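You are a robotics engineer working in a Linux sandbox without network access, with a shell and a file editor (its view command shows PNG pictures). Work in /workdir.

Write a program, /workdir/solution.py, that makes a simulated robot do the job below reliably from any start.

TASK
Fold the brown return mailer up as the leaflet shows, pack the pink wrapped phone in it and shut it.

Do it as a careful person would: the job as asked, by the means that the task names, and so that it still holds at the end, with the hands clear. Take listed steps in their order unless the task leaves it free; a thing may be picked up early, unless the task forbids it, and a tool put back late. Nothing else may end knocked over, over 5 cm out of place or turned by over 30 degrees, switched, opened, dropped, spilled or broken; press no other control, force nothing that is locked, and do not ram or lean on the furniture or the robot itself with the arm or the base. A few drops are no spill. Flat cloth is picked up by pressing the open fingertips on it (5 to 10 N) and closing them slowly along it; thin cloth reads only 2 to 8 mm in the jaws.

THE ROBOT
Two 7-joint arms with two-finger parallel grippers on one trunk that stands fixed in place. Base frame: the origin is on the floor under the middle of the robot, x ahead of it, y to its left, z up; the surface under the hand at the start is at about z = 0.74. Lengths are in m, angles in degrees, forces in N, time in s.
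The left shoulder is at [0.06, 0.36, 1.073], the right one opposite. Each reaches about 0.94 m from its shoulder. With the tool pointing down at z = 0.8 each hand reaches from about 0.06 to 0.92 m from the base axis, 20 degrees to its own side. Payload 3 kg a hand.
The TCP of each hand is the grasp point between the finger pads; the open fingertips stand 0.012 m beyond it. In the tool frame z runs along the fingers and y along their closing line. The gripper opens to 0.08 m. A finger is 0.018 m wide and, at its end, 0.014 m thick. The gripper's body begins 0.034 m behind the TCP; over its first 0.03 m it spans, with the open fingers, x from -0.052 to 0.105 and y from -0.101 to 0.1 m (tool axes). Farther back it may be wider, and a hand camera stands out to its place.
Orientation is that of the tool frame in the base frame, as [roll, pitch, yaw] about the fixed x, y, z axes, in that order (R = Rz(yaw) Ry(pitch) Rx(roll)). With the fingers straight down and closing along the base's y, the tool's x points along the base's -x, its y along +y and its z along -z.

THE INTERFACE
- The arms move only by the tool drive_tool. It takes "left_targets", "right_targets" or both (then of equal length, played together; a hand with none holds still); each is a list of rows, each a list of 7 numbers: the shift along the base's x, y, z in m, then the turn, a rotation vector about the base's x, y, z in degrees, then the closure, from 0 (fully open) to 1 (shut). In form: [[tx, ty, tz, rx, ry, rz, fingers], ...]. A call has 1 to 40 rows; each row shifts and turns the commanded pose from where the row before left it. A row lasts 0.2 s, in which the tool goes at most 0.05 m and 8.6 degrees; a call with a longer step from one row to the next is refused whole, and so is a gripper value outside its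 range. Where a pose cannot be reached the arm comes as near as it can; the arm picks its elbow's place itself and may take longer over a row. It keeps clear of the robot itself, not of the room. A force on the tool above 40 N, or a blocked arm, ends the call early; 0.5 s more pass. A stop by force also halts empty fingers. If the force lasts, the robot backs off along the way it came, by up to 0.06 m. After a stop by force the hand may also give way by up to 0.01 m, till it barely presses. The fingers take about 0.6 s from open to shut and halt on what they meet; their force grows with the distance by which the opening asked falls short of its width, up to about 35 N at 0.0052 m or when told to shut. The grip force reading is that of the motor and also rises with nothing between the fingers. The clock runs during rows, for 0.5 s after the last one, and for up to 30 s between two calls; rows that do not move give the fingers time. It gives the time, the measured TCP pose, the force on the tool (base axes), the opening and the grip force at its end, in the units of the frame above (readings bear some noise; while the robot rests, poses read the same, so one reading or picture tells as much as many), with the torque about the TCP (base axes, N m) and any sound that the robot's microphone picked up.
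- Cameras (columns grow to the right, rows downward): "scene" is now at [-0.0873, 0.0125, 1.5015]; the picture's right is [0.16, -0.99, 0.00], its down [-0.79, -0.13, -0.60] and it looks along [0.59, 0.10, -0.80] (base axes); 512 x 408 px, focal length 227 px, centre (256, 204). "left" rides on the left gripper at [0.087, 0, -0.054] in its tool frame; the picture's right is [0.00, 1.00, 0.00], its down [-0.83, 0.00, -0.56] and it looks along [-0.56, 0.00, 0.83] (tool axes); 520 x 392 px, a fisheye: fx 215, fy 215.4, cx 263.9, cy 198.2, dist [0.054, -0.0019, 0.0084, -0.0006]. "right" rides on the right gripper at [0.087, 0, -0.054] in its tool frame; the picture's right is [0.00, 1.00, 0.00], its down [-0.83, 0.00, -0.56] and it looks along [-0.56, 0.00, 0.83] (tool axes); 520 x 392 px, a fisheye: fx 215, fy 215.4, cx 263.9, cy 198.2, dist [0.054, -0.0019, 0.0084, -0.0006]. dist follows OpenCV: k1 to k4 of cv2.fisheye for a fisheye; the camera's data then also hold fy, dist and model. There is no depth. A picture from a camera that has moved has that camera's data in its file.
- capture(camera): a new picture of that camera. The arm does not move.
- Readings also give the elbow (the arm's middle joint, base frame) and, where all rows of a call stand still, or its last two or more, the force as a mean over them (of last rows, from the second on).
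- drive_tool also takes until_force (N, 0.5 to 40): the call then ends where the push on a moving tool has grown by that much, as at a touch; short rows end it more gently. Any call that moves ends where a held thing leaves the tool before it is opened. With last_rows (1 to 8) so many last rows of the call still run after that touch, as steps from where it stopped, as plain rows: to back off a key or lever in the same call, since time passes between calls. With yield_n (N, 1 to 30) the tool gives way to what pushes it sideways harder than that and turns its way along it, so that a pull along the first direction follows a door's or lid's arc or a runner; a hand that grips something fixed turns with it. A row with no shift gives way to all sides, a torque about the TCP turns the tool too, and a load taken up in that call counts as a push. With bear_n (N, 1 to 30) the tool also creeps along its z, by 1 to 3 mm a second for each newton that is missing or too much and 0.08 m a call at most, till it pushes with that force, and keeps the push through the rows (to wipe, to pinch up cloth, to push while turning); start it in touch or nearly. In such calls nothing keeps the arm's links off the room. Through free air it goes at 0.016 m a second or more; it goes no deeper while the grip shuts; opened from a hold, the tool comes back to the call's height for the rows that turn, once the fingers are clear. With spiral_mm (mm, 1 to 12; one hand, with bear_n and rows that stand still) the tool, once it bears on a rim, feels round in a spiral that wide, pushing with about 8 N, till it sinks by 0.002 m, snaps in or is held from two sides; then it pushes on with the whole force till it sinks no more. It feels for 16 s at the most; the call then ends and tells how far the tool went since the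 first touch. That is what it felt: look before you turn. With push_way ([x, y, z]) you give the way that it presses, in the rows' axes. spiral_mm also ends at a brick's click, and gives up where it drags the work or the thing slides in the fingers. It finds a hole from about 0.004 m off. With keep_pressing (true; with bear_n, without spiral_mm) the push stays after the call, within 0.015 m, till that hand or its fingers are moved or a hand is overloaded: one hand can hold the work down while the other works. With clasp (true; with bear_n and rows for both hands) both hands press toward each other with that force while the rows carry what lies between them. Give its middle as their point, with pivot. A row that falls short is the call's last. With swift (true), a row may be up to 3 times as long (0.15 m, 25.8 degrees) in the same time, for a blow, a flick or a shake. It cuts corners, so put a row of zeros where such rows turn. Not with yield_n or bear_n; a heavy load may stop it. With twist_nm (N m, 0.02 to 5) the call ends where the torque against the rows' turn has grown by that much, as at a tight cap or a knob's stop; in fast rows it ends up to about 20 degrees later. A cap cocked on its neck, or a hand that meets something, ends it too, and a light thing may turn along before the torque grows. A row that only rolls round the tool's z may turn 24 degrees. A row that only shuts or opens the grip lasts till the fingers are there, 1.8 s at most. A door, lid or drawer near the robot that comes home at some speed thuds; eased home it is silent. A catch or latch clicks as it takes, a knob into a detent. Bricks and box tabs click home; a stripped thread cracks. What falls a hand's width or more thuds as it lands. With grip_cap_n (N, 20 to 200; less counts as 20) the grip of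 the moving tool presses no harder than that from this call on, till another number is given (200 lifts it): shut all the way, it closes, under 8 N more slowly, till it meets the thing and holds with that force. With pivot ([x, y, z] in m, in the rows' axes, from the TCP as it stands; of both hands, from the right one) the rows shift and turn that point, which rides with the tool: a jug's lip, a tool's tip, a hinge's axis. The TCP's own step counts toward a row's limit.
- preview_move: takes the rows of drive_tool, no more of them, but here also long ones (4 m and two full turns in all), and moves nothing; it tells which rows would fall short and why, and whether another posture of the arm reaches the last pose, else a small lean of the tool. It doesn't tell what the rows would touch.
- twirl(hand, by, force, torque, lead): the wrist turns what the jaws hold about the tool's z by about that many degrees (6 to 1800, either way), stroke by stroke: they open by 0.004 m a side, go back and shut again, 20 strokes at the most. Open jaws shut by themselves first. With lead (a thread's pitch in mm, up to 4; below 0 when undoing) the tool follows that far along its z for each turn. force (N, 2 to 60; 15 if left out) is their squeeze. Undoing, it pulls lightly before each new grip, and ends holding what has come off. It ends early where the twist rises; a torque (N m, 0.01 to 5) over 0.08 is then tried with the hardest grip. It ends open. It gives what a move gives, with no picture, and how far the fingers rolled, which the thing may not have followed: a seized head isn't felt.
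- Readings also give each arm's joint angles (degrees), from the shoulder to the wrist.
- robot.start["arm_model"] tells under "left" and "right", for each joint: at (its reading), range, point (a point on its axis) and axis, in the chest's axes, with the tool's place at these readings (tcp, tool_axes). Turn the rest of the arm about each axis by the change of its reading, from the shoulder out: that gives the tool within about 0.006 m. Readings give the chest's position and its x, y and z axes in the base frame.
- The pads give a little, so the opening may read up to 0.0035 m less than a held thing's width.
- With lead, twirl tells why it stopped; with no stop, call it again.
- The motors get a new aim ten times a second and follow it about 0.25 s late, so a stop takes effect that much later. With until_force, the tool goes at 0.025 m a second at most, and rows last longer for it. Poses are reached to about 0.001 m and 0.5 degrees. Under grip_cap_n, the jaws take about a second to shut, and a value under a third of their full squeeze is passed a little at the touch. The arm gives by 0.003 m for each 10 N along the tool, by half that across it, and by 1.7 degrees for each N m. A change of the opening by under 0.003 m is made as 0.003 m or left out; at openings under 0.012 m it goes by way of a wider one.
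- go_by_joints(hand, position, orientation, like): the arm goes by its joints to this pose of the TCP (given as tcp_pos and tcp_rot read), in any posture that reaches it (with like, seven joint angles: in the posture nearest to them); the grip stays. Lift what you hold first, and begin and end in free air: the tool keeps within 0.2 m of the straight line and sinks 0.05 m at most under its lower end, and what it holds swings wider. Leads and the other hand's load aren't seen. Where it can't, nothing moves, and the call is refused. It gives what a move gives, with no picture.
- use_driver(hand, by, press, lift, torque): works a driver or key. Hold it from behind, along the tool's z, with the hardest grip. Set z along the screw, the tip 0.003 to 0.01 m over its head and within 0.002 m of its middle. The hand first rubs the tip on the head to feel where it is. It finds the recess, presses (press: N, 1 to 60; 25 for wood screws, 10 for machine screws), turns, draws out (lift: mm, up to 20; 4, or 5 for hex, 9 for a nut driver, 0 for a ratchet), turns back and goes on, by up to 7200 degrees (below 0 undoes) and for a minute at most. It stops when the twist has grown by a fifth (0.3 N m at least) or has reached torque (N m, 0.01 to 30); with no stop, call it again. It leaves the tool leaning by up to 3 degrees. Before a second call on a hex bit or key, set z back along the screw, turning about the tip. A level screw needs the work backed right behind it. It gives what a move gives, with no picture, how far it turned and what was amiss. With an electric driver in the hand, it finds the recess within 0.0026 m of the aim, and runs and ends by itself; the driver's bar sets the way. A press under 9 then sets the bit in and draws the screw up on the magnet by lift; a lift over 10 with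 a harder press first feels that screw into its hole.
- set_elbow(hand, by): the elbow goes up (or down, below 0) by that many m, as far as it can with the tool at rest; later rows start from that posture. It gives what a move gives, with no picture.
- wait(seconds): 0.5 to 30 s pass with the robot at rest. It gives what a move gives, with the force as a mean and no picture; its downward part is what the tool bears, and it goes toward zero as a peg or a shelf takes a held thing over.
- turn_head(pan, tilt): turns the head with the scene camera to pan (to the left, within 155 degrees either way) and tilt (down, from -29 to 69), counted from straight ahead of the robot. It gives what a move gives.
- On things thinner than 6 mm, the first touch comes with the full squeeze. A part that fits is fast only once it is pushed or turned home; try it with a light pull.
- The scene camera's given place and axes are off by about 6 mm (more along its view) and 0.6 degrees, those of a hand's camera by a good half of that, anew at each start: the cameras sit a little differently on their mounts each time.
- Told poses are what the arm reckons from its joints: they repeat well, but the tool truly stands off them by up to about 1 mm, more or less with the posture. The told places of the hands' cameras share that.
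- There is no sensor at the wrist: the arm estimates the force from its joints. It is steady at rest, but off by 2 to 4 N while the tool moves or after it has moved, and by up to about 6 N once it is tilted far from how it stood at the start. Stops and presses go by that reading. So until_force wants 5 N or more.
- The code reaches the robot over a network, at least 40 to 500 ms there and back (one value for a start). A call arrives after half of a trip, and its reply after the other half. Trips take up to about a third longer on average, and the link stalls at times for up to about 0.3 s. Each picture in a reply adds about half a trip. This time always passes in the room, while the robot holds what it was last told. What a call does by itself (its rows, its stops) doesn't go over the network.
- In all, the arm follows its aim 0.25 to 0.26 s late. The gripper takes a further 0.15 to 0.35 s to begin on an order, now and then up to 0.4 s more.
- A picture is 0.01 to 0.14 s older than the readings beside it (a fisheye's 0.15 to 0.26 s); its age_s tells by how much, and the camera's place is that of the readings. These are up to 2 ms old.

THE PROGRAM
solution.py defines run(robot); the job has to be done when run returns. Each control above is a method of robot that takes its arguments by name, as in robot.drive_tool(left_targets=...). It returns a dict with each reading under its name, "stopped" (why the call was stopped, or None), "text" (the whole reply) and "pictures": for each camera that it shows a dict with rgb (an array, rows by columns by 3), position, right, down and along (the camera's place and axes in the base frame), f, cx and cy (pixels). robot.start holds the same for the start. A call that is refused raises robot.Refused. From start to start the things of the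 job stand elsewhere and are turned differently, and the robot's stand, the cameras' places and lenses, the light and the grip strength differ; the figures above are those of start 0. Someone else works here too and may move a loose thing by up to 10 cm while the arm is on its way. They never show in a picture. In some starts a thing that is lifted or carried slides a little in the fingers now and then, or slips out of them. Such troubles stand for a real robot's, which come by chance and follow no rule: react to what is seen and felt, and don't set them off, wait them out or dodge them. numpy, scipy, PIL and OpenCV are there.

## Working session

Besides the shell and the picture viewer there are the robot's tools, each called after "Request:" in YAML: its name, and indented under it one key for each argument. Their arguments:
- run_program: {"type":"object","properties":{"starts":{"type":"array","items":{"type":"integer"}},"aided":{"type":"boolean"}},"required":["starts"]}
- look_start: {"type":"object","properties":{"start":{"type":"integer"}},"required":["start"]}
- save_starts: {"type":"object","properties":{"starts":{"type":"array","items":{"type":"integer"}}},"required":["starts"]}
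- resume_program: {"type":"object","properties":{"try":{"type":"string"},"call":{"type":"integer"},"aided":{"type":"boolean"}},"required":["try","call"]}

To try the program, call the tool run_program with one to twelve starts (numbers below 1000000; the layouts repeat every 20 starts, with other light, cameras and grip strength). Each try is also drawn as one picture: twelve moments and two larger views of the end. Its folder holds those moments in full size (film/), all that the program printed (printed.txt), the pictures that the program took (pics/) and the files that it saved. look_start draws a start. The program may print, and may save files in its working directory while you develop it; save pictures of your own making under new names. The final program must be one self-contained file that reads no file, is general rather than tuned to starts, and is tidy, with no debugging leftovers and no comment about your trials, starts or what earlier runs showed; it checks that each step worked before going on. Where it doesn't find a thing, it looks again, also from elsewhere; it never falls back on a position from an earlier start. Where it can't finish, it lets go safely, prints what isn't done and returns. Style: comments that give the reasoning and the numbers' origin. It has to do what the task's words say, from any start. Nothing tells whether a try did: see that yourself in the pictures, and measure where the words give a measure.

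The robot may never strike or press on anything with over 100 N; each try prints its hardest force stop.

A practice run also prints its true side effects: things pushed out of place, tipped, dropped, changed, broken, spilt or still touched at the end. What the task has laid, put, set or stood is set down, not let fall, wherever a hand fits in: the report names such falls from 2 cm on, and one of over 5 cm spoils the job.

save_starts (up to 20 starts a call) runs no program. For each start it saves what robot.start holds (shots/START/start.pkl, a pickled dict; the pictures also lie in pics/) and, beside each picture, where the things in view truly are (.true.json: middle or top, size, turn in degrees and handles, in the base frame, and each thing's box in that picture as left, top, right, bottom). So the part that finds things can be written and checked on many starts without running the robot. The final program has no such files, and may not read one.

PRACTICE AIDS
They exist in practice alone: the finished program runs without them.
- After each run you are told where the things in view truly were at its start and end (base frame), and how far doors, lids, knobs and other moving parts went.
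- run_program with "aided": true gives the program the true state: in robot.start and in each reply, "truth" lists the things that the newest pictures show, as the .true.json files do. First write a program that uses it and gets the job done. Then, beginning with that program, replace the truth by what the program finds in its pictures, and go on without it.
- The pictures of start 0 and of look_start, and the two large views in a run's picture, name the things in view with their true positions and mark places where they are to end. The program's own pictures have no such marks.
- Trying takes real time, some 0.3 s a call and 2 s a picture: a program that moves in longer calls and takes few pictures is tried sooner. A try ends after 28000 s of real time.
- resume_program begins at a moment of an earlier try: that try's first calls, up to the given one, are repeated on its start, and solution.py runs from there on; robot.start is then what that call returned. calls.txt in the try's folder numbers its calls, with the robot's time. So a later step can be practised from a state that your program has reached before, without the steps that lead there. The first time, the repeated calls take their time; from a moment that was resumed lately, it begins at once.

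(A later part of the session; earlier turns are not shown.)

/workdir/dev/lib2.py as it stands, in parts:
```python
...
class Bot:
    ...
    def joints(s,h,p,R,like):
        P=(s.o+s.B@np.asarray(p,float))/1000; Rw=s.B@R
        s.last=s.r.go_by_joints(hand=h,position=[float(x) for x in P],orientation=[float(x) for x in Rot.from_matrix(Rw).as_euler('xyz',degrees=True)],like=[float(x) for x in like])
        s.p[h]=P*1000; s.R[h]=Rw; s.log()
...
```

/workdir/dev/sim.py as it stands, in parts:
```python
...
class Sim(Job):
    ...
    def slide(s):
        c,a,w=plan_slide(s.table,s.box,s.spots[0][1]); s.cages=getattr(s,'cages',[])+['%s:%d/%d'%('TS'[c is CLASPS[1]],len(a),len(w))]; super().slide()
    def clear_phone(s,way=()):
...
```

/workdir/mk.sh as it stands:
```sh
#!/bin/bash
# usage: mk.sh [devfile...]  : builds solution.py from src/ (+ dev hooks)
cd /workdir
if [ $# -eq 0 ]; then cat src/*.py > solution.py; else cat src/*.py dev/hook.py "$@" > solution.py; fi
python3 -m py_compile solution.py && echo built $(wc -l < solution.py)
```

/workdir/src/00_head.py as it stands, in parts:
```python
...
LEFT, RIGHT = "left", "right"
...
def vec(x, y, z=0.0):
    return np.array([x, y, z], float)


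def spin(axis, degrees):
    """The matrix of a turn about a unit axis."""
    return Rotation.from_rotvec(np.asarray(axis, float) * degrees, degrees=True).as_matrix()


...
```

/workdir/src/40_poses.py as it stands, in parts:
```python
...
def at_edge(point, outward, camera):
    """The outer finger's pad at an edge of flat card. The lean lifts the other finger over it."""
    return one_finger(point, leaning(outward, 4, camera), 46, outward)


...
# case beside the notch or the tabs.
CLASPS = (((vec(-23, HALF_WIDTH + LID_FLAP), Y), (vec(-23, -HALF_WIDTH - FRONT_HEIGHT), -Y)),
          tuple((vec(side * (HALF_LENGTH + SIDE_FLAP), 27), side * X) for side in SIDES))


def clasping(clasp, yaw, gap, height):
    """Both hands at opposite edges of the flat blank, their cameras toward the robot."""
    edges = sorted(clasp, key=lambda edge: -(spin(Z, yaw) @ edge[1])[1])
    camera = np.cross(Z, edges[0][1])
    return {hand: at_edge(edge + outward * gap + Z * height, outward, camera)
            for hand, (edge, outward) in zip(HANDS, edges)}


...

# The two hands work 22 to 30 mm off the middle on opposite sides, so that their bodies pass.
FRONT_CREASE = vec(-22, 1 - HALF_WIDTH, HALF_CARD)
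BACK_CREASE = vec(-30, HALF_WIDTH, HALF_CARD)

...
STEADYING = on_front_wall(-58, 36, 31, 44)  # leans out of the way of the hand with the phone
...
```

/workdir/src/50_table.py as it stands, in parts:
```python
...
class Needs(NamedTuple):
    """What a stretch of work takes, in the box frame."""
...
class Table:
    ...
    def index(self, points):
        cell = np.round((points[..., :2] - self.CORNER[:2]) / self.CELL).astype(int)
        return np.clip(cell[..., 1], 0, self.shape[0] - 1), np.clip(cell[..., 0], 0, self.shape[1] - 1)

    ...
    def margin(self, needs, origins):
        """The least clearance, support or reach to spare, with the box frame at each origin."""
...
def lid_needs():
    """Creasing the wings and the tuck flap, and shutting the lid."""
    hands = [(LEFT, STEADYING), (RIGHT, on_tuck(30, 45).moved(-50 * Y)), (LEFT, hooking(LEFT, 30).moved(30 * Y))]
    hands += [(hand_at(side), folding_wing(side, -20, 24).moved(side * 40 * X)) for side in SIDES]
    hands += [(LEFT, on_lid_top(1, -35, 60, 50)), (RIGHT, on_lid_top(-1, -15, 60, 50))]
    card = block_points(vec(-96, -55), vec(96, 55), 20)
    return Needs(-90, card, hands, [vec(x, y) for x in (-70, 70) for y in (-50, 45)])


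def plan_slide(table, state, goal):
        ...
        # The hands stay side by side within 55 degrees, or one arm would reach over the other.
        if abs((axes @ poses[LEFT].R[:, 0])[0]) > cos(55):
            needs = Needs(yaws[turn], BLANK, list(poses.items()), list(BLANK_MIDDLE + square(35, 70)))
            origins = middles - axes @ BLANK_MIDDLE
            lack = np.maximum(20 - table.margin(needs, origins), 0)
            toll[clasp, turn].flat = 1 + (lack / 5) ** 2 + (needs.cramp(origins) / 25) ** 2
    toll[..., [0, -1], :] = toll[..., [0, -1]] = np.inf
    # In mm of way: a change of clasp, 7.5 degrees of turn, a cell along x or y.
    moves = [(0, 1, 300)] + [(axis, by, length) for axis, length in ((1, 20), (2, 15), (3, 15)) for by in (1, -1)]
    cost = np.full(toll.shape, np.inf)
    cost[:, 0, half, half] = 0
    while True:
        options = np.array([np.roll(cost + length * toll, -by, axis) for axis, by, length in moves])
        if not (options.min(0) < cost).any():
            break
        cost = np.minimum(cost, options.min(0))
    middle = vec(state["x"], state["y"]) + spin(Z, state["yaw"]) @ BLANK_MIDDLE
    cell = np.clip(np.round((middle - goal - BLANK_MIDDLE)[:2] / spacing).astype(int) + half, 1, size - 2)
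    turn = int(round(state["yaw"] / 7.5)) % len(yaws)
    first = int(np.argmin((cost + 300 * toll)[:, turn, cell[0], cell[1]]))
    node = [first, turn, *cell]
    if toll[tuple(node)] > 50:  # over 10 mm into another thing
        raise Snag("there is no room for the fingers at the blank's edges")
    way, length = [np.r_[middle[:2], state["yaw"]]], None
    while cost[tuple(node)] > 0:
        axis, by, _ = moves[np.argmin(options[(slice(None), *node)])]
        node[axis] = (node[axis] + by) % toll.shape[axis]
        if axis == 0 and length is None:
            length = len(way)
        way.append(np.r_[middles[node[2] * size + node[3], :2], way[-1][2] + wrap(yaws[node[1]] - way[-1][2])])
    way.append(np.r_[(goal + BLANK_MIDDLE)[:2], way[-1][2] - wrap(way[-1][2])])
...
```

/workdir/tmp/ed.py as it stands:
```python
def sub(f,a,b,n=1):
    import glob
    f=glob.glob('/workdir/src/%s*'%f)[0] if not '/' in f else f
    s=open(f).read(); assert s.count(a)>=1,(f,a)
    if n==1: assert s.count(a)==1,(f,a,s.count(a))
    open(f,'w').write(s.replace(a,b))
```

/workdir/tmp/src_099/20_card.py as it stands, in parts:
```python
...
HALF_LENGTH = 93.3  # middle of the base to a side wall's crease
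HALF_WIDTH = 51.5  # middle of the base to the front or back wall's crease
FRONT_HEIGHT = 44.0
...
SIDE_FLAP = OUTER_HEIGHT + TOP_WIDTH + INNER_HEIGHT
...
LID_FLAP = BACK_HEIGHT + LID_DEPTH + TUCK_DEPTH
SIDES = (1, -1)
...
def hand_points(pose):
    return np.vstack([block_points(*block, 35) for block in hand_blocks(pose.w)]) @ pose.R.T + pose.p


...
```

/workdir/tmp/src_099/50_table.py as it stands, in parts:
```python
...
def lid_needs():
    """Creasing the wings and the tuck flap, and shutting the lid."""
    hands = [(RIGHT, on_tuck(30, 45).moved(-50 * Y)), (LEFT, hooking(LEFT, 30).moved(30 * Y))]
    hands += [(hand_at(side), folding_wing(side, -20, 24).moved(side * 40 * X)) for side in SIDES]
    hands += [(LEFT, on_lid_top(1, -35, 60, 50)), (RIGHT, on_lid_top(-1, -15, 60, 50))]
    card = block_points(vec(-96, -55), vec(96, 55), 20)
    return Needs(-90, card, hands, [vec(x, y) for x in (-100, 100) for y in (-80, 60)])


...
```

```bash
cd /workdir; export OMP_NUM_THREADS=1; cat > /tmp/e.py <<'EOF'
exec(open('tmp/ed.py').read())
sub('40','''    """Both hands at opposite edges of the flat blank, their cameras toward the robot."""
    edges = sorted(clasp, key=lambda edge: -(spin(Z, yaw) @ edge[1])[1])
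    camera = np.cross(Z, edges[0][1])
    return {hand: at_edge(edge + outward * gap + Z * height, outward, camera)
''','''    """Both hands at opposite edges of the flat blank, turned the way that suits their last joints."""
    edges = sorted(clasp, key=lambda edge: -(spin(Z, yaw) @ edge[1])[1])
    return {hand: at_edge(edge + outward * gap + Z * height, outward, np.cross(outward, Z))
''')
sub('40','''# The two hands work 22 to 30 mm off the middle on opposite sides, so that their bodies pass.
''','''# The hands work off the middle, so that the blocks on their bodies pass each other.
''')
sub('40','BACK_CREASE = vec(-30,','BACK_CREASE = vec(-15,')
sub('50','hands = [(LEFT, STEADYING), (RIGHT, on_tuck','hands = [(RIGHT, on_tuck')
sub('50','''    if toll[tuple(node)] > 50:  # over 10 mm into another thing
''','''    hands = np.vstack([hand_points(pose) for pose in clasping(CLASPS[first], state["yaw"], 8, 1).values()])
    if table.margin(Needs(state["yaw"], hands, [], []), vec(state["x"], state["y"])[None])[0] < -8:
''')
EOF
python3 /tmp/e.py; (python3 dev/sim.py "[2,10,15,19,0,1,3,4,6,7]" > tmp/a.txt 2>&1 &  python3 dev/sim.py "[14,18,8,5,9,11,12,13,16,17]" > tmp/b.txt 2>&1; wait); cat tmp/a.txt tmp/b.txt | uniq | cut -c1-160 | grep -v "^  t"
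```

```text
2 ['410,110', '445,90', '370,120'] T:11/9 park 566,-231,180 T:11/9
  pack:18 SHORT l 9
  RESET left hover:2<slide:10
Trying again to slide the blank to a free spot: a pose is out of reach
  RESET left hover:2<slide:10
Trying again to slide the blank to a free spot: a pose is out of reach
  RESET left hover:2<slide:10
Trying again to slide the blank to a free spot: a pose is out of reach
  RESET left hover:2<slide:10
Trying again to slide the blank to a free spot: a pose is out of reach
  RESET left hover:2<slide:10
Trying again to slide the blank to a free spot: a pose is out of reach
  RESET left hover:2<slide:10
Trying again to slide the blank to a free spot: a pose is out of reach
  RESET left hover:2<slide:10
Trying again to slide the blank to a free spot: a pose is out of reach
  RESET left hover:2<slide:10
Trying again to slide the blank to a free spot: a pose is out of reach
SNAG slide the blank to a free spot it does not work after several tries
10 ['430,110', '435,60', '400,90'] T:11/9 park 596,-256,270 T:11/9 T:11/9 T:11/9 T:11/9 T:11/9 T:11/9 T:11/9 T:11/9
  hover:2<slide:10 SHORT l 10
  let_go:10 SHORT l 13
15 ['490,150', '525,120', '440,110'] T:19/17 park 788,-162,150 T:19/17
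19 ['420,110', '445,110', '370,90'] S:15/32 park 606,-234,300 S:15/32 T:21/19
  pack:18 SHORT l 2
0 ['460,110', '485,140', '430,90'] S:14/29 park 665,-185,180 S:14/29 T:19/17
1 ['460,110', '465,60', '430,90'] S:18/34 park 649,-258,150 S:18/34 T:20/18
  hover:2<slide:10 SHORT l 6
3 ['460,110', '465,190', '430,100'] T:13/11 park 662,-94,180 T:13/11
4 ['460,110', '475,140', '430,90'] T:15/13 park 692,-173,150 T:15/13
6 ['450,110', '465,150', '430,90'] S:13/26 park 627,-190,210 S:13/26 T:17/15
7 ['450,110', '465,140', '410,90'] T:10/8 park 628,-180,270 T:10/8
  RESET left look_out:5
14 ['400,110', '405,90', '370,90'] T:21/54 park 600,-222,180 T:21/54 S:19/35 T:20/18
  look_out:5 SHORT l 79
  RESET left hover:2<slide:10
18 ['520,180', '455,260', '460,140'] T:6/41 S:15/37 T:26/24
  hover:2<slide:10 SHORT l 302
8 ['460,110', '465,130', '430,90'] T:16/14 park 664,-153,180 T:16/14
5 ['450,110', '465,70', '430,90'] S:18/32 park 608,-253,180 S:18/32 T:18/16
  roll_over:22<fold_side:27 SHORT l 2
9 ['450,110', '465,90', '430,90'] T:10/40 park 616,-227,180 T:10/40 S:19/32 T:17/15
11 ['450,110', '465,60', '430,90'] T:16/14 park 643,-263,150 T:16/14
12 ['470,110', '465,60', '430,90'] T:15/13 park 344,-162,300 T:15/13
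13 ['460,110', '475,90', '430,90'] S:6/24 park 330,-154,240 S:6/24 T:22/20
  straighten_back:9<fold_side:26 SHORT r 5
16 ['450,110', '465,130', '430,90'] T:17/15 park 269,-86,270 T:17/15
17 ['450,110', '465,90', '430,90'] T:10/8 park 669,-214,150 T:10/8
```

```bash
cd /workdir; export OMP_NUM_THREADS=1; cat > /tmp/e.py <<'EOF'
exec(open('tmp/ed.py').read())
sub('40','''CLASPS = (((vec(-23, HALF_WIDTH + LID_FLAP), Y), (vec(-23, -HALF_WIDTH - FRONT_HEIGHT), -Y)),
          tuple((vec(side * (HALF_LENGTH + SIDE_FLAP), 27), side * X) for side in SIDES))
''','''CLASPS = [[(vec(x, HALF_WIDTH + LID_FLAP), Y), (vec(x, -HALF_WIDTH - FRONT_HEIGHT), -Y)] for x in (-36, 36)]
CLASPS.append([(vec(side * (HALF_LENGTH + SIDE_FLAP), 27), side * X) for side in SIDES])
''')
sub('50','''    moves = [(0, 1, 300)] + [(axis''','''    moves = [(0, by, 300) for by in range(1, len(CLASPS))]
    moves += [(axis''')
s=open('dev/sim.py').read()
s=s.replace("'TS'[c is CLASPS[1]]","'tTS'[[c is k for k in CLASPS].index(True)]")
open('dev/sim.py','w').write(s)
EOF
python3 /tmp/e.py; (python3 dev/sim.py "[2,10,19,0,1,8]" > tmp/a.txt 2>&1 &  python3 dev/sim.py "[14,18,5,9,15,6]" > tmp/b.txt 2>&1; wait); cat tmp/a.txt tmp/b.txt | uniq | cut -c1-160 | grep -v "^  t";  echo "CHEAT=False; STOP=4" > dev/c1.py; ./mk.sh dev/job.py dev/c1.py
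```

```text
2 ['410,110', '445,90', '370,120'] t:11/9 park 566,-231,180 t:11/9
  pack:18 SHORT l 9
10 ['430,110', '435,60', '400,90'] T:11/9 park 596,-256,270 T:11/9
19 ['420,110', '445,110', '370,90'] S:15/32 park 606,-234,300 S:15/32 t:21/19
  pack:18 SHORT l 2
0 ['460,110', '485,140', '430,90'] S:7/13 park 665,-185,180 S:7/13 T:10/8
1 ['460,110', '465,60', '430,90'] S:17/28 park 649,-258,150 S:17/28 T:15/13
8 ['460,110', '465,130', '430,90'] t:16/14 park 664,-153,180 t:16/14
  RESET left look_out:5
14 ['400,110', '405,90', '370,90'] T:5/53 park 570,-232,180 T:5/53 t:19/50 S:17/33 t:20/18
  look_out:5 SHORT l 79
  RESET left hover:2<slide:10
18 ['520,180', '455,260', '460,140'] t:6/41 S:15/37 t:26/24
  hover:2<slide:10 SHORT l 308
5 ['450,110', '465,70', '430,90'] S:18/32 park 608,-253,180 S:18/32 t:18/16
  roll_over:22<fold_side:27 SHORT l 2
9 ['450,110', '465,90', '430,90'] t:10/38 park 616,-227,180 t:10/38 S:17/30 t:17/15
15 ['490,150', '525,120', '440,110'] t:19/17 park 788,-162,150 t:19/17
6 ['450,110', '465,150', '430,90'] S:15/28 park 627,-190,210 S:15/28 t:17/15
built 1988
```

Request:
run_program:
  starts: [0,1,2]
  aided: true

```text
start 0: the program ran to its end; ended at 352 s after 181 calls; force stops 0; side effects: none; picture: runs/101_start0/film.png
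truly, at the start (base frame, m): brown return mailer middle [0.511, 0.178, 0.741], turned 48.0 degrees; pink wrapped phone middle [0.455, -0.095, 0.751], turned -7.0 degrees; brown return mailer inside top [0.508, 0.181, 0.743], turned 48.0 degrees; brown return mailer right back ear middle [0.533, 0.31, 0.741], turned to 0.0 degrees (shut 90.0, open 0.0); brown return mailer right lid wing middle [0.467, 0.35, 0.741], turned to 0.0 degrees (shut 90.0, open 0.0); brown return mailer right inner wall middle [0.623, 0.302, 0.741], turned to 0.0 degrees (shut 90.0, open 0.0); brown return mailer right wall top middle [0.607, 0.283, 0.741], turned to 0.0 degrees (shut 90.0, open 0.0); red front shell middle [0.564, -0.268, 0.751], turned -90.0 degrees; brown return mailer right outer wall middle [0.589, 0.264, 0.741], turned to -0.0 degrees (shut 90.0, open 0.0); brown return mailer back wall middle [0.456, 0.228, 0.741], turned to -0.0 degrees (shut 90.0, open 0.0); brown return mailer right front ear middle [0.64, 0.212, 0.741], turned to -0.0 degrees (shut 90.0, open 0.0); brown return mailer lid middle [0.403, 0.277, 0.741], turned to -0.0 degrees (shut 90.0, open 0.0); green keypad board middle [0.564, -0.353, 0.754], turned -90.0 degrees; brown return mailer tuck flap middle [0.352, 0.324, 0.741], turned to -0.0 degrees (shut 90.0, open 0.0); white keypad middle [0.424, -0.268, 0.756], turned -90.0 degrees; brown return mailer left front ear middle [0.489, 0.047, 0.741], turned to -0.0 degrees (shut 90.0, open 0.0)
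truly, at the end (base frame, m): brown return mailer middle [0.459, 0.114, 0.742], turned 0.0 degrees; pink wrapped phone middle [0.665, -0.142, 0.751], turned 0.0 degrees; brown return mailer inside top [0.459, 0.118, 0.743], turned 0.0 degrees; brown return mailer tuck flap middle [0.459, 0.171, 0.905], turned to 1.3 degrees (shut 90.0, open 0.0); brown return mailer lid middle [0.459, 0.169, 0.837], turned to 0.8 degrees (shut 90.0, open 0.0); brown return mailer left lid wing middle [0.361, 0.17, 0.838], turned to 0.1 degrees (shut 90.0, open 0.0); brown return mailer right lid wing middle [0.557, 0.168, 0.838], turned to 0.2 degrees (shut 90.0, open 0.0); brown return mailer front wall middle [0.458, 0.061, 0.764], turned to 86.9 degrees (shut 90.0, open 0.0); brown return mailer back wall middle [0.459, 0.166, 0.764], turned to 87.1 degrees (shut 90.0, open 0.0); brown return mailer right front ear middle [0.569, 0.055, 0.762], turned to -12.9 degrees (shut 90.0, open 0.0); brown return mailer left front ear middle [0.347, 0.057, 0.763], turned to -12.9 degrees (shut 90.0, open 0.0); brown return mailer left back ear middle [0.348, 0.171, 0.763], turned to -11.5 degrees (shut 90.0, open 0.0); brown return mailer right back ear middle [0.571, 0.17, 0.762], turned to -11.5 degrees (shut 90.0, open 0.0); brown return mailer right outer wall middle [0.575, 0.113, 0.742], turned to 0.1 degrees (shut 90.0, open 0.0); brown return mailer left outer wall middle [0.343, 0.114, 0.742], turned to -0.4 degrees (shut 90.0, open 0.0); brown return mailer right wall top middle [0.6, 0.112, 0.742], turned to 1.0 degrees (shut 90.0, open 0.0)
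truly, parts that move: brown return mailer right back ear turns from 90 (shut) to 0 (open) degrees: 0 at the start, -25.1 to 0.1 on the way, -11.5 at the end; brown return mailer right lid wing turns from 90 (shut) to 0 (open) degrees: 0 at the start, 0 to 0.2 on the way, 0.2 at the end; brown return mailer right inner wall turns from 90 (shut) to 0 (open) degrees: 0 at the start, 0 to 5.8 on the way, 1.1 at the end; brown return mailer right wall top turns from 90 (shut) to 0 (open) degrees: 0 at the start, 0 to 6.1 on the way, 1 at the end; brown return mailer right outer wall turns from 90 (shut) to 0 (open) degrees: -0 at the start, -0.1 to 3.4 on the way, 0.1 at the end; brown return mailer back wall turns from 90 (shut) to 0 (open) degrees: -0 at the start, -0 to 146.6 on the way, 87.1 at the end; brown return mailer right front ear turns from 90 (shut) to 0 (open) degrees: -0 at the start, -27.1 to 0.1 on the way, -12.9 at the end; brown return mailer lid turns from 90 (shut) to 0 (open) degrees: -0 at the start, -0 to 7.9 on the way, 0.8 at the end
  spots ['460,110', '465,140', '430,90'] tab 740.3,740.0
 2:n52 511,178,48   ; 2:n77 509,170,42   ; 2:n105 505,120,37   ; 2:n125 458,111,0   ; 3:n149 459,114,-0   fwall=85/87; 4:n181 459,113,-0  s0.78 bwall=90/87 tuck=-5/1 Rwing=-8/0 Lwing=-9/0;

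start 1: the program ran to its end; ended at 405 s after 190 calls; force stops 0; side effects: none; picture: runs/101_start1/film.png
truly, at the start (base frame, m): brown return mailer middle [0.461, 0.094, 0.741], turned 118.0 degrees; pink wrapped phone middle [0.529, -0.228, 0.751], turned 158.0 degrees; brown return mailer inside top [0.458, 0.092, 0.743], turned 118.0 degrees; brown return mailer right front ear middle [0.472, 0.227, 0.741], turned to -0.0 degrees (shut 90.0, open 0.0); red front shell middle [0.564, -0.368, 0.751], turned -90.0 degrees; brown return mailer front wall middle [0.526, 0.129, 0.741], turned to 0.0 degrees (shut 90.0, open 0.0); brown return mailer right outer wall middle [0.406, 0.196, 0.741], turned to -0.0 degrees (shut 90.0, open 0.0); brown return mailer right wall top middle [0.393, 0.219, 0.741], turned to 0.0 degrees (shut 90.0, open 0.0); brown return mailer right inner wall middle [0.381, 0.241, 0.741], turned to 0.0 degrees (shut 90.0, open 0.0); brown return mailer left inner wall middle [0.541, -0.053, 0.741], turned to 0.0 degrees (shut 90.0, open 0.0); brown return mailer left wall top middle [0.529, -0.031, 0.741], turned to -0.0 degrees (shut 90.0, open 0.0); white keypad middle [0.424, -0.368, 0.756], turned -90.0 degrees; green keypad board middle [0.564, -0.453, 0.754], turned -90.0 degrees; brown return mailer left outer wall middle [0.516, -0.008, 0.741], turned to -0.0 degrees (shut 90.0, open 0.0); brown return mailer left back ear middle [0.45, -0.039, 0.741], turned to 0.0 degrees (shut 90.0, open 0.0); brown return mailer right back ear middle [0.344, 0.158, 0.741], turned to 0.0 degrees (shut 90.0, open 0.0)
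truly, at the end (base frame, m): brown return mailer middle [0.46, 0.112, 0.742], turned -1.0 degrees; pink wrapped phone middle [0.657, -0.244, 0.751], turned 150.0 degrees; brown return mailer inside top [0.46, 0.116, 0.743], turned -1.0 degrees; brown return mailer tuck flap middle [0.461, 0.167, 0.905], turned to 1.3 degrees (shut 90.0, open 0.0); brown return mailer lid middle [0.461, 0.166, 0.837], turned to 0.8 degrees (shut 90.0, open 0.0); brown return mailer left lid wing middle [0.363, 0.167, 0.838], turned to 0.1 degrees (shut 90.0, open 0.0); brown return mailer right lid wing middle [0.558, 0.165, 0.838], turned to 0.1 degrees (shut 90.0, open 0.0); brown return mailer front wall middle [0.459, 0.059, 0.764], turned to 86.2 degrees (shut 90.0, open 0.0); brown return mailer back wall middle [0.46, 0.164, 0.764], turned to 88.1 degrees (shut 90.0, open 0.0); brown return mailer right front ear middle [0.571, 0.054, 0.762], turned to -10.9 degrees (shut 90.0, open 0.0); brown return mailer left front ear middle [0.348, 0.056, 0.763], turned to -10.9 degrees (shut 90.0, open 0.0); brown return mailer left back ear middle [0.349, 0.17, 0.763], turned to -13.4 degrees (shut 90.0, open 0.0); brown return mailer right back ear middle [0.572, 0.168, 0.762], turned to -13.4 degrees (shut 90.0, open 0.0); brown return mailer right outer wall middle [0.576, 0.111, 0.742], turned to 0.1 degrees (shut 90.0, open 0.0); brown return mailer left outer wall middle [0.344, 0.113, 0.742], turned to -0.5 degrees (shut 90.0, open 0.0); brown return mailer right wall top middle [0.602, 0.111, 0.742], turned to 1.0 degrees (shut 90.0, open 0.0)
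truly, parts that move: brown return mailer right front ear turns from 90 (shut) to 0 (open) degrees: -0 at the start, -24.1 to 0.1 on the way, -10.9 at the end; brown return mailer front wall turns from 90 (shut) to 0 (open) degrees: 0 at the start, 0 to 144.6 on the way, 86.2 at the end; brown return mailer right outer wall turns from 90 (shut) to 0 (open) degrees: -0 at the start, -0 to 3.9 on the way, 0.1 at the end; brown return mailer right wall top turns from 90 (shut) to 0 (open) degrees: 0 at the start, 0 to 6.7 on the way, 1 at the end; brown return mailer right inner wall turns from 90 (shut) to 0 (open) degrees: 0 at the start, 0 to 6.5 on the way, 1.1 at the end; brown return mailer left inner wall turns from 90 (shut) to 0 (open) degrees: 0 at the start, 0 to 6.7 on the way, 0.2 at the end; brown return mailer left wall top turns from 90 (shut) to 0 (open) degrees: -0 at the start, -0.2 to 7 on the way, 0.2 at the end; brown return mailer left outer wall turns from 90 (shut) to 0 (open) degrees: -0 at the start, -0.5 to 3.4 on the way, -0.5 at the end
  spots ['460,110', '465,60', '430,90'] tab 740.0,739.9
 2:n55 461,94,118  s0.80 ;Trying again to slide the blank to a free spot: stopped in row 1 (left hand): the arm was blocked (arm near the robot's body); the commanded pose is now the measured one
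 2:n71 461,94,118  s0.80 ; 2:n93 460,89,111  s0.79 ; 2:n114 489,32,37   ; 2:n134 459,111,-0   ; 3:n157 460,113,-0   fwall=85/86; 4:n187 460,112,-1  s0.73 fwall=99/86 bwall=90/88 Rwing=-6/0;

start 2: the program ran to its end; ended at 269 s after 135 calls; force stops 0; side effects: none; picture: runs/101_start2/film.png
truly, at the start (base frame, m): brown return mailer middle [0.411, 0.101, 0.741], turned -28.0 degrees; pink wrapped phone middle [0.456, -0.101, 0.751], turned 1.0 degrees; brown return mailer inside top [0.413, 0.105, 0.743], turned -28.0 degrees; brown return mailer tuck flap middle [0.513, 0.291, 0.741], turned to -0.0 degrees (shut 90.0, open 0.0); brown return mailer lid middle [0.48, 0.231, 0.741], turned to -0.0 degrees (shut 90.0, open 0.0); brown return mailer left lid wing middle [0.395, 0.278, 0.741], turned to 0.0 degrees (shut 90.0, open 0.0); brown return mailer right inner wall middle [0.558, 0.023, 0.741], turned to 0.0 degrees (shut 90.0, open 0.0); brown return mailer right front ear middle [0.476, -0.015, 0.741], turned to -0.0 degrees (shut 90.0, open 0.0); brown return mailer right wall top middle [0.536, 0.035, 0.741], turned to 0.0 degrees (shut 90.0, open 0.0); brown return mailer right lid wing middle [0.567, 0.186, 0.741], turned to 0.0 degrees (shut 90.0, open 0.0); brown return mailer right outer wall middle [0.513, 0.047, 0.741], turned to -0.0 degrees (shut 90.0, open 0.0); brown return mailer back wall middle [0.446, 0.167, 0.741], turned to -0.0 degrees (shut 90.0, open 0.0); leaflet middle [0.726, 0.158, 0.873], turned -99.0 degrees; brown return mailer left back ear middle [0.347, 0.218, 0.741], turned to 0.0 degrees (shut 90.0, open 0.0); red front shell middle [0.464, -0.318, 0.751], turned -90.0 degrees; tape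 dispenser middle [0.81, -0.23, 0.776], turned -98.0 degrees
truly, at the end (base frame, m): brown return mailer middle [0.41, 0.113, 0.742], turned 0.0 degrees; pink wrapped phone middle [0.594, -0.23, 0.751], turned 0.0 degrees; brown return mailer inside top [0.41, 0.117, 0.743], turned 0.0 degrees; brown return mailer tuck flap middle [0.41, 0.172, 0.905], turned to 1.3 degrees (shut 90.0, open 0.0); brown return mailer lid middle [0.41, 0.169, 0.836], turned to 0.7 degrees (shut 90.0, open 0.0); brown return mailer left lid wing middle [0.312, 0.17, 0.838], turned to 0.0 degrees (shut 90.0, open 0.0); brown return mailer right lid wing middle [0.508, 0.168, 0.838], turned to 0.7 degrees (shut 90.0, open 0.0); brown return mailer front wall middle [0.409, 0.06, 0.764], turned to 86.1 degrees (shut 90.0, open 0.0); brown return mailer back wall middle [0.41, 0.166, 0.764], turned to 86.9 degrees (shut 90.0, open 0.0); brown return mailer right front ear middle [0.521, 0.055, 0.762], turned to -10.7 degrees (shut 90.0, open 0.0); brown return mailer left front ear middle [0.298, 0.057, 0.763], turned to -10.7 degrees (shut 90.0, open 0.0); brown return mailer left back ear middle [0.299, 0.171, 0.763], turned to -11.1 degrees (shut 90.0, open 0.0); brown return mailer right back ear middle [0.521, 0.169, 0.762], turned to -11.1 degrees (shut 90.0, open 0.0); brown return mailer right outer wall middle [0.526, 0.112, 0.742], turned to 0.1 degrees (shut 90.0, open 0.0); brown return mailer left outer wall middle [0.294, 0.114, 0.742], turned to -0.4 degrees (shut 90.0, open 0.0); brown return mailer right wall top middle [0.551, 0.112, 0.742], turned to 0.3 degrees (shut 90.0, open 0.0)
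truly, parts that move: brown return mailer tuck flap turns from 90 (shut) to 0 (open) degrees: -0 at the start, -0 to 1.4 on the way, 1.3 at the end; brown return mailer lid turns from 90 (shut) to 0 (open) degrees: -0 at the start, -0 to 7.9 on the way, 0.7 at the end; brown return mailer left lid wing turns from 90 (shut) to 0 (open) degrees: 0 at the start, 0 to 0 on the way, 0 at the end; brown return mailer right inner wall turns from 90 (shut) to 0 (open) degrees: 0 at the start, 0 to 0.1 on the way, 0.1 at the end; brown return mailer right front ear turns from 90 (shut) to 0 (open) degrees: -0 at the start, -23.7 to 1.4 on the way, -10.7 at the end; brown return mailer right wall top turns from 90 (shut) to 0 (open) degrees: 0 at the start, 0 to 0.3 on the way, 0.3 at the end; brown return mailer right lid wing turns from 90 (shut) to 0 (open) degrees: 0 at the start, 0 to 0.7 on the way, 0.7 at the end; brown return mailer right outer wall turns from 90 (shut) to 0 (open) degrees: -0 at the start, -0 to 1.6 on the way, 0.1 at the end
  spots ['410,110', '445,90', '360,90'] tab 740.2,740.0
 2:n51 411,101,-28   ; 2:n79 409,110,0   ; 3:n105 410,113,-0   fwall=86/86; 4:n134 409,113,-0   fwall=100/86 bwall=84/87 Rbear=-2/-11;
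```

```bash
cd /workdir; export OMP_NUM_THREADS=1; cat dev/off.py; sed -n 1,250p src/30_sight.py
```

```text
import sys,json,glob,os,time
exec(''.join(open(f).read() for f in sorted(glob.glob('/workdir/src/*.py'))))
exec(open('/workdir/dev/hook.py').read())
def loadrun(run):
    """list of (n, camera, picture, hands, truth)"""
    run=glob.glob('/workdir/runs/'+run)[0]
    L=[json.loads(l) for l in open(run+'/log.jsonl')]
    pics=[f for f in sorted(glob.glob(run+'/pics/*.png'),key=lambda f:int(os.path.basename(f).split('_')[0])) if not os.path.basename(f).startswith('000')]
    out=[]; T={}; last=None; k=0
    for e in L:
        for t in e.get('truth',[]): T[short(t['name'])]=t
        if 'left_tcp_pos' in e: last=e
        if e['call']=='capture':
            f=pics[k]; k+=1
            assert e['camera'] in f,(e['camera'],f)
            c=json.load(open(f[:-4]+'.json')); c['rgb']=cv2.cvtColor(cv2.imread(f),cv2.COLOR_BGR2RGB)
            hands={h:Pose(np.multiply(last[h+'_tcp_pos'],1000),Rotation.from_euler('xyz',last[h+'_tcp_rot'],degrees=True).as_matrix(),1000*last[h+'_gripper_width']) for h in HANDS}
            out.append((e['n'],e['camera'],c,hands,dict(T)))
    return out
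def newmounts(): return {c:np.zeros(6) for c in MOUNT_SPREAD}
def draw(view,state,scale=2,reach=3):
    im=cv2.resize(view.picture['rgb'][...,::-1],None,fx=scale,fy=scale,interpolation=cv2.INTER_CUBIC)
    hid=cv2.resize(view.hidden.astype(np.uint8),None,fx=scale,fy=scale,interpolation=cv2.INTER_NEAREST)>0
    im[hid]=im[hid]*0.6
    idx,P,ac,d=view.edges(*rim(state),reach)
    for p,dd in zip(view.pixels(P),d):
        cv2.circle(im,tuple(np.round((p+.5)*scale-.5).astype(int)),1,(0,255,0) if abs(dd)<1.5 else (0,0,255),-1)
    return im
import pickle
def looks(run):
    """(entry, views, true state) for each look of a run"""
    D=loadrun(run); f=open(glob.glob('/workdir/runs/'+run)[0]+'/looks.pkl','rb'); out=[]
    while True:
        try: e=pickle.load(f)
        except EOFError: break
        d=[x for x in D if e['n']-2<=x[0]<=e['n']]
        if len(d)<3: continue
        out.append((e,[View(c,p,h,e['mounts']) for n,c,p,h,T in d],truestate(d[-1][4],e['box']) if 'brown return mailer' in d[-1][4] else None,d[-1][4]))
    return out
_j=open('/workdir/dev/job.py').read(); exec(_j[:_j.index('CHEAT=False')])
def mktable(top,things):
    tb=Table.__new__(Table); tb.top,tb.things,tb.shape=top,things.copy(),top.shape; tb.cells=block_points(tb.CORNER,tb.FAR_CORNER,tb.CELL).reshape(*tb.shape,3); tb.inside=tb.signed_distance(tb.top); tb.disregard([vec(0,-750)[None]],1); return tb
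# ---------------------------------------------------------------------------------------------
# Seeing
# ---------------------------------------------------------------------------------------------

# Hues are log ratios of the channels, taken against the table in the same picture. That cancels
# light and colour cast: in log(red / blue) grey lies 0.5 above the table and the card 0.95.
CARD_HUE = 0.95
MOUNT_SPREAD = {"scene": (8.0, 0.7), LEFT: (4.0, 0.45), RIGHT: (4.0, 0.45)}  # mm, degrees
FISHEYE_RIM = 250  # px; beyond it the fisheye's picture is black


class View:
    """A picture with its camera. mounts maps each camera to its error: 3 shifts, then 3 turns."""

    def __init__(self, camera, picture, hands, mounts):
        self.camera, self.picture, self.mounts = camera, picture, mounts
        self.told_place = np.multiply(picture["position"], 1000)
        told = np.column_stack([picture["right"], picture["down"], picture["along"]])
        self.told_axes = Rotation.from_matrix(told).as_matrix()
        self.fisheye = picture.get("model") == "fisheye"
        self.focal = np.array([picture["f"], picture.get("fy", picture["f"])])
        self.centre = np.array([picture["cx"], picture["cy"]])
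        self.shape = picture["rgb"].shape[:2]
        self.hidden = self.hidden_by(hands)
        self.sort_colours()

    def sort_colours(self):
        # The 8 keeps the grain of dark pixels from swinging the ratios.
        rgb = cv2.GaussianBlur(self.picture["rgb"].astype(np.float32), (0, 0), 0.7) + 8
        red, green, blue = np.log(rgb).transpose(2, 0, 1)
        warm, greenish = red - blue, green - (red + blue) / 2
        bluish = (warm < -0.25) & ~self.hidden
        if bluish.sum() < 500:
            raise Snag("the table is not in the picture")
        table = np.median(warm[bluish])
        self.brown = (warm - table) / CARD_HUE
        # The wrapping lacks green by 0.2 to 0.25 against table and card alike.
        self.pink = (greenish - np.median(greenish[bluish]) < -0.12) & (self.brown > 0.5) & (self.brown < 1.15)
        # Nil on card of any brightness, its dark cut edges included, and linear across a blur.
        self.not_card = rgb[..., 2] - rgb[..., 0] * np.float32(np.exp(-table - CARD_HUE))
        self.evidence = np.clip((self.brown - 0.74) * 5, -1, 1) * ~(self.hidden | self.pink)

    def place(self):
        mount = self.mounts[self.camera]
        turn = Rotation.from_rotvec(mount[3:], degrees=True).as_matrix()
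        return self.told_place + self.told_axes @ mount[:3], self.told_axes @ turn

    def distort(self, angle):
        return angle * np.polyval([*self.picture["dist"][::-1], 1], angle ** 2)

    def pixels(self, points):
        origin, axes = self.place()
        local = (points - origin) @ axes
        if self.fisheye:
            radius = np.maximum(np.hypot(local[..., 0], local[..., 1]), 1e-9)
            scale = self.distort(np.minimum(np.arctan2(radius, local[..., 2]), 1.7)) / radius
        else:
            scale = 1 / np.maximum(local[..., 2], 20)
        return local[..., :2] * scale[..., None] * self.focal + self.centre

    def rays(self, pixels):
        flat = (pixels - self.centre) / self.focal
        if self.fisheye:
            radius = np.maximum(np.linalg.norm(flat, axis=-1, keepdims=True), 1e-9)
            angles = np.linspace(0, 1.7, 200)
            angle = np.interp(radius, self.distort(angles), angles)
            local = np.concatenate([flat / radius * np.sin(angle), np.cos(angle)], axis=-1)
        else:
            local = np.concatenate([flat, np.ones_like(flat[..., :1])], axis=-1)
        return local @ self.place()[1].T

    def hidden_by(self, hands):
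        """The pixels that show a hand, or nothing at all; worked out on every fourth."""
        rows, columns = self.shape
        grid = np.stack(np.meshgrid(np.arange(1.5, columns, 4), np.arange(1.5, rows, 4)), axis=-1)
        rays, origin = self.rays(grid), self.place()[0]
        hidden = self.fisheye & (np.linalg.norm(grid - self.centre, axis=-1) > FISHEYE_RIM)
        for hand, pose in hands.items():
            start, along = (origin - pose.p) @ pose.R, rays @ pose.R + 1e-9
            for low, high in hand_blocks(pose.w)[:-1 if hand == self.camera else None]:
                a, b = (low - 2 - start) / along, (high + 2 - start) / along
                enter, leave = np.minimum(a, b).max(-1), np.maximum(a, b).min(-1)
                hidden |= (enter < leave) & (leave > 0)
        hidden = cv2.dilate(hidden.astype(np.uint8), np.ones((3, 3), np.uint8))
        return cv2.resize(hidden, (columns, rows), interpolation=cv2.INTER_NEAREST) > 0

    @staticmethod
    def sample(image, pixels, outside=0.0):
        pixels = pixels.astype(np.float32)
        return cv2.remap(image.astype(np.float32, copy=False), pixels[..., 0], pixels[..., 1],
                         cv2.INTER_LINEAR, borderValue=outside)

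    def silhouette(self, points, normals):
        mask = np.zeros(self.shape, np.uint8)
        for depth in np.linspace(-HALF_CARD, HALF_CARD, 3):
            outlines = np.round(self.pixels(points + depth * normals) * 8).astype(np.int32)
            for outline in np.split(outlines, RIM_STARTS):
                cv2.fillPoly(mask, [outline], 1, shift=3)
        return mask

    def edges(self, points, tangents, normals, reach):
        """Match the silhouette of the model with the card's edges within reach px.

        Returns the samples that should show, their points, the picture's normals there and the
        distances to the edges found (nan where there is none).
        """
        middle = self.pixels(points)
        along = self.pixels(points + tangents) - middle
        length = np.linalg.norm(along, axis=1, keepdims=True)
        across = along[:, ::-1] * (1, -1) / np.maximum(length, 1e-9)
        # Each sample may bound the silhouette to either side, with the face that lies that way.
        index = np.tile(np.flatnonzero(length[:, 0] > 0.08), 2)
        across = across[index] * np.repeat((1, -1), len(index) // 2)[:, None]
        face = np.sign(((self.pixels(points + normals) - middle)[index] * across).sum(1))
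        corner = points[index] + HALF_CARD * face[:, None] * normals[index]
        start = self.pixels(corner)
        probes = start[:, None] + np.array([2.0, 4.0])[:, None] * across[:, None]
        covered = self.silhouette(points, normals) | self.hidden
        shows = self.sample(covered, probes, 1.0).max(1) < 0.5
        shows &= self.sample(self.hidden, (start - 3 * across)[:, None], 1.0)[:, 0] < 0.5
        index, corner, across, start = index[shows], corner[shows], across[shows], start[shows]
        if not len(index):
            return index, corner, across, np.zeros(0)
        offsets = np.arange(-reach - 3, reach + 4)
        line = start[:, None] + offsets[:, None] * across[:, None]
        level, brown = self.sample(self.not_card, line), self.sample(self.brown, line)
        slope = np.gradient(level, axis=1)
        before, here, after = slope[:, 2:-4], slope[:, 3:-3], slope[:, 4:-2]
        inside = np.maximum(brown[:, :-6], brown[:, 1:-5])
        outside = np.minimum(brown[:, 6:], brown[:, 5:-1])
        good = (here >= before) & (here > after) & (here > 1.5) & (inside > 0.66) & (outside < 0.62)
        good &= inside - outside > 0.3
        merit = good * np.sqrt(np.abs(here)) * np.exp(-(offsets[3:-3] / reach) ** 2)
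        best = np.arange(len(index)), merit.argmax(1)
        curve = np.minimum(before[best] - 2 * here[best] + after[best], -1e-6)
        distance = offsets[3:-3][best[1]] + (before[best] - after[best]) / (2 * curve)
        return index, corner, across, np.where(good[best], distance, np.nan)


def overlap(views, state):
    """How well the model's silhouettes cover what is brown, in pixels."""
    points, _, normals = rim(state)
    return sum(float((view.silhouette(points, normals) * view.evidence).sum()) for view in views)


def square(half, spacing):
    """Level shifts on a square grid about zero."""
    line = np.arange(-half, half + 1e-6, spacing)
    return np.array([vec(x, y) for x in line for y in line])


def search(views, state, shifts, turns):
    """The state, shifted and turned so that most of its surface falls on brown."""
    points = rim(state)[0]
    middles = np.array([part.mean(0) for part in np.split(points, RIM_STARTS)])[RIM_OWNER]
    origin = vec(state["x"], state["y"])
    surface = (0.85 * points + 0.15 * middles)[::8] - origin
    scores = np.zeros((len(turns), len(shifts)))
    for row, turn in zip(scores, turns):
        places = surface @ spin(Z, turn).T + origin + shifts[:, None]
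        for view in views:
            row += view.sample(view.evidence, view.pixels(places)).mean(1)
    # Among equals, the smallest change.
    scores -= 1e-5 * (np.abs(turns)[:, None] + np.linalg.norm(shifts, axis=1))
    turn, shift = np.unravel_index(scores.argmax(), scores.shape)
    return dict(state, x=state["x"] + shifts[shift, 0], y=state["y"] + shifts[shift, 1],
                yaw=wrap(state["yaw"] + turns[turn]))


def scan(views, state, creases):
    """Try each crease at all its angles. One that the silhouettes can't tell stays as expected."""
    expected, state = state, dict(state)
    for crease in list(creases) * 2:
        angles = np.r_[state[crease], np.arange(-72 if crease == "lid" else -24, 115, 6.0)]
        scores = [overlap(views, dict(state, **{crease: angle})) for angle in angles]
        state[crease] = angles[np.argmax(scores - 1.5 * np.abs(angles - expected[crease]))]
    return state


def motions(state, keys, index, points):
    """How the given rim points move with one unit of each of the keys of a state."""
    origins, axes = panel_frames(state)
    per_degree = np.radians(1)
    columns = []
    for key in keys:
        if key in ("x", "y", "z"):
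            columns.append(np.broadcast_to(np.eye(3)["xyz".index(key)], points.shape))
        elif key == "yaw":
            columns.append(np.cross(Z, points - vec(state["x"], state["y"])) * per_degree)
        else:
            panel = CREASES.index(key)
            carried = MOVES[RIM_OWNER[index], panel][:, None]
            columns.append(np.cross(axes[panel][:, 0], points - origins[panel]) * per_degree * carried)
    return np.stack(columns, axis=-1)


class Fit(NamedTuple):
    state: dict
    doubt: dict  # the standard error left in each key that was free
    found: np.ndarray  # for each panel, how many edge points were found where the model has them
    sought: np.ndarray  # ... and how many should have shown

    def support(self, *names):
        panels = [list(PANELS).index(name) for name in names or PANELS]
        return self.found[panels].sum() / max(self.sought[panels].sum(), 1)


def fit(views, state, spread, reaches=(10, 7, 5, 3, 3), calibrate=False):
    """Gauss-Newton fit of the model's silhouettes to the card's edges in all views.

    spread gives the keys that may change, each with its prior standard deviation. With calibrate,
    the errors of the cameras' mounts are fitted too, and changed in place.
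    """
    keys, state = list(spread), dict(state)
    cameras = sorted({view.camera for view in views}) if calibrate else []
    mounts = views[0].mounts
    prior = np.r_[[spread[key] for key in keys], *[np.repeat(MOUNT_SPREAD[c], 3) for c in cameras]]
    gone = np.r_[np.zeros(len(keys)), *[mounts[c] for c in cameras]]
    for reach in reaches:
        normal, pull = np.diag(prior ** -2.0), -gone / prior ** 2
        found, sought = np.zeros((2, len(PANELS)))
        shape = rim(state)
        for view in views:
            index, points, across, distance = view.edges(*shape, reach)
            sought += np.bincount(RIM_OWNER[index], minlength=len(PANELS))
            found += np.bincount(RIM_OWNER[index], np.abs(distance) < 1.5, len(PANELS))
            seen = ~np.isnan(distance)
            if seen.sum() < 5:
                continue
            index, points, across, distance = index[seen], points[seen], across[seen], distance[seen]
            here = view.pixels(points)
            gradient = np.column_stack([((view.pixels(points + e) - here) * across).sum(1) for e in (X, Y, Z)])
            jacobian = np.zeros((len(index), len(prior)))
            jacobian[:, :len(keys)] = np.einsum("ni,nik->nk", gradient, motions(state, keys, index, points))
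            if calibrate:
                origin, axes = view.place()
                first = len(keys) + 6 * cameras.index(view.camera)
                jacobian[:, first:first + 3] = -gradient @ axes
                jacobian[:, first + 3:first + 6] = np.radians(np.cross(gradient, points - origin) @ axes)
            # Neighbours on an edge err alike, so each counts as if it were good to 1.5 px only.
            weight = 1 / (1 + (distance / (reach / 3)) ** 2) ** 2 / 1.5 ** 2
            normal += jacobian.T @ (jacobian * weight[:, None])
            pull += jacobian.T @ (distance * weight)
        change = np.linalg.solve(normal, pull)
        gone += change
        for key, value in zip(keys, change):
            state[key] += value
        for camera, value in zip(cameras, change[len(keys):].reshape(-1, 6)):
            mounts[camera] += value
    return Fit(state, dict(zip(keys, np.sqrt(np.diag(np.linalg.inv(normal))))), found, sought)
```

```bash
cd /workdir; export OMP_NUM_THREADS=1; python3 tmp/lg.py 101_start0 62 100 | grep -v "go_b" | grep -v ",22[0-9] F.*,2[12][0-9] F" | cut -c1-170; python3 tmp/lg.py 101_start1 58 106 -q| grep -v "go_b" | grep -v ",22[0-9] F.*,2[12][0-9] F" | cut -c1-250
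```

```text
65 driv 105 l:174,27,15 F-1,1,1 w46 r:-171,27,15 F1,-1,2 w46  | 511,178,48
66 driv 108 l:164,27,26 F8,1,-0 w47 r:-165,27,24 F-7,1,3 w47  Linn=3 Rinn=4 Ltop=3 Rtop=5 Lout=3 Rout=2 | 512,180,48
67 driv 111 l:126,-20,26 F-1,1,0 w46 r:-194,5,26 F3,0,0 w46  Rout=0 Rtop=0 Linn=1 Rinn=0 Ltop=1 Lout=1 | 509,170,42
68 driv 113 l:138,-21,59 F1,1,1 w46 r:-206,6,59 F2,-1,2 w46  | 509,170,42
85 driv 144 l:172,28,219 F-1,1,0 w46 r:-172,26,220 F1,-2,0 w46  | 509,170,42
88 driv 149 l:172,28,86 F-0,1,0 w46 r:-172,25,85 F2,1,0 w46  | 509,170,42
93 driv 154 l:174,29,15 F-0,1,0 w46 r:-171,25,15 F1,-3,2 w46  | 509,170,42
94 driv 156 l:164,30,28 F8,1,1 w47 r:-164,25,24 F-6,0,3 w47  Linn=4 Rinn=5 Ltop=4 Rtop=5 Lout=4 Rout=3 | 510,171,42
95 driv 159 l:164,29,28 F7,2,1 w47 r:-164,24,25 F-4,-0,2 w47  | 505,121,37
96 driv 162 l:173,29,60 F-0,0,1 w46 r:-173,26,59 F-0,1,1 w46  Linn=1 Rinn=1 Ltop=1 Rtop=1 Lout=1 Rout=0 | 505,120,37
58 driv 99 l:172,28,219 F1,1,0 w46 q76,-56,-61,165,-54,60,-91 r:-172,25,220 F0,0,0 w46 q-43,31,78,125,-34,53,27  | 461,94,118
59 driv 102 l:172,28,84 F0,0,1 w46 q105,-10,-95,169,-39,10,-103 r:-172,26,85 F0,0,-0 w46 q-26,42,56,125,-49,40,35  | 461,94,118
63 driv 105 l:172,28,83 F1,0,-0 w46 q107,-9,-97,169,-39,9,-104 r:-174,26,84 F-0,0,-0 w46 q-26,42,55,125,-49,40,35  | 461,94,118 stopped in row 1 (left hand): the arm was blocked (arm near the robot's body); the commanded pose is now the measured one
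64 driv 107 l:173,28,83 F1,0,-0 w60 q107,-9,-97,169,-39,9,-104 r:-172,26,84 F1,1,-1 w46 q-26,42,55,125,-49,40,35  | 461,94,118
65 driv 109 l:177,28,221 F1,1,-1 w60 q64,-46,-50,167,-41,51,-100 r:-172,26,84 F0,-0,-0 w46 q-26,42,55,125,-49,40,35  | 461,94,118
66 driv 111 l:176,28,220 F1,1,-1 w60 q64,-46,-50,167,-41,51,-100 r:-172,26,84 F0,-0,-0 w60 q-26,42,55,125,-49,40,35  | 461,94,118
74 driv 127 l:172,28,85 F2,-0,0 w46 q104,-10,-94,169,-40,10,-103 r:-173,25,85 F-1,1,-1 w46 q-25,40,54,125,-48,39,34  | 461,94,118
78 driv 134 l:171,27,15 F0,1,-0 w46 q9,20,22,164,43,-8,-165 r:-174,24,15 F1,1,2 w46 q-18,48,45,122,-56,34,39  | 461,94,118
79 driv 137 l:164,26,25 F8,0,-0 w47 q18,17,15,164,43,-4,-162 r:-164,23,26 F-6,1,0 w47 q-18,47,46,122,-55,35,39  Linn=4 Rinn=4 Ltop=4 Rtop=4 Rout=3 Lout=3 | 461,92,118
80 driv 146 l:52,-104,26 F1,-0,-0 w46 q4,30,14,132,-10,21,-196 r:-98,179,26 F-0,-1,1 w46 q32,20,7,154,-38,2,118  Rout=0 Rtop=1 Rinn=1 Lout=1 Ltop=1 | 460,89,111
81 driv 149 l:6,-154,26 F1,0,0 w46 q-4,39,24,116,-22,32,-198 r:-85,154,25 F0,1,0 w46 q47,22,-0,151,-7,3,106  Linn=1 | 460,89,111
82 driv 152 l:9,-165,59 F1,-0,0 w46 q-7,36,26,116,-21,35,-200 r:-89,164,59 F1,-0,-1 w46 q50,14,-2,155,-1,7,102  | 460,89,111
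97 driv 185 l:171,27,84 F1,-0,1 w46 q-70,13,77,166,-46,14,-108 r:-172,27,84 F1,0,1 w46 q-30,40,58,130,-52,38,45  | 460,89,111
101 driv 190 l:171,26,15 F0,1,0 w46 q-31,26,32,155,-84,10,-77 r:-173,26,15 F1,0,1 w46 q-22,48,48,126,-61,34,50  | 460,89,111
102 driv 192 l:164,26,25 F10,-0,1 w48 q-32,24,36,156,-77,11,-81 r:-164,25,25 F-8,-0,-0 w47 q-22,47,49,126,-60,35,50  Linn=4 Rinn=4 Rtop=4 Ltop=5 Rout=4 Lout=3 | 461,87,111
103 driv 201 l:163,26,26 F5,1,0 w47 q-35,50,51,124,-60,40,-168 r:-164,24,25 F-6,-1,2 w47 q41,20,3,155,-30,1,120  Linn=6 Rinn=6 Ltop=7 Rtop=7 | 450,36,43
104 driv 204 l:163,26,26 F6,2,1 w47 q-30,55,51,112,-58,46,-178 r:-164,24,25 F-7,0,1 w47 q47,22,-1,151,-8,4,107  | 489,33,37
105 driv 207 l:173,26,58 F0,1,-0 w46 q-33,52,54,113,-54,48,-180 r:-172,25,58 F1,0,1 w46 q53,14,-4,155,1,7,100  Linn=1 Rinn=1 Ltop=1 Rtop=1 Lout=1 Rout=1 | 489,32,37
```

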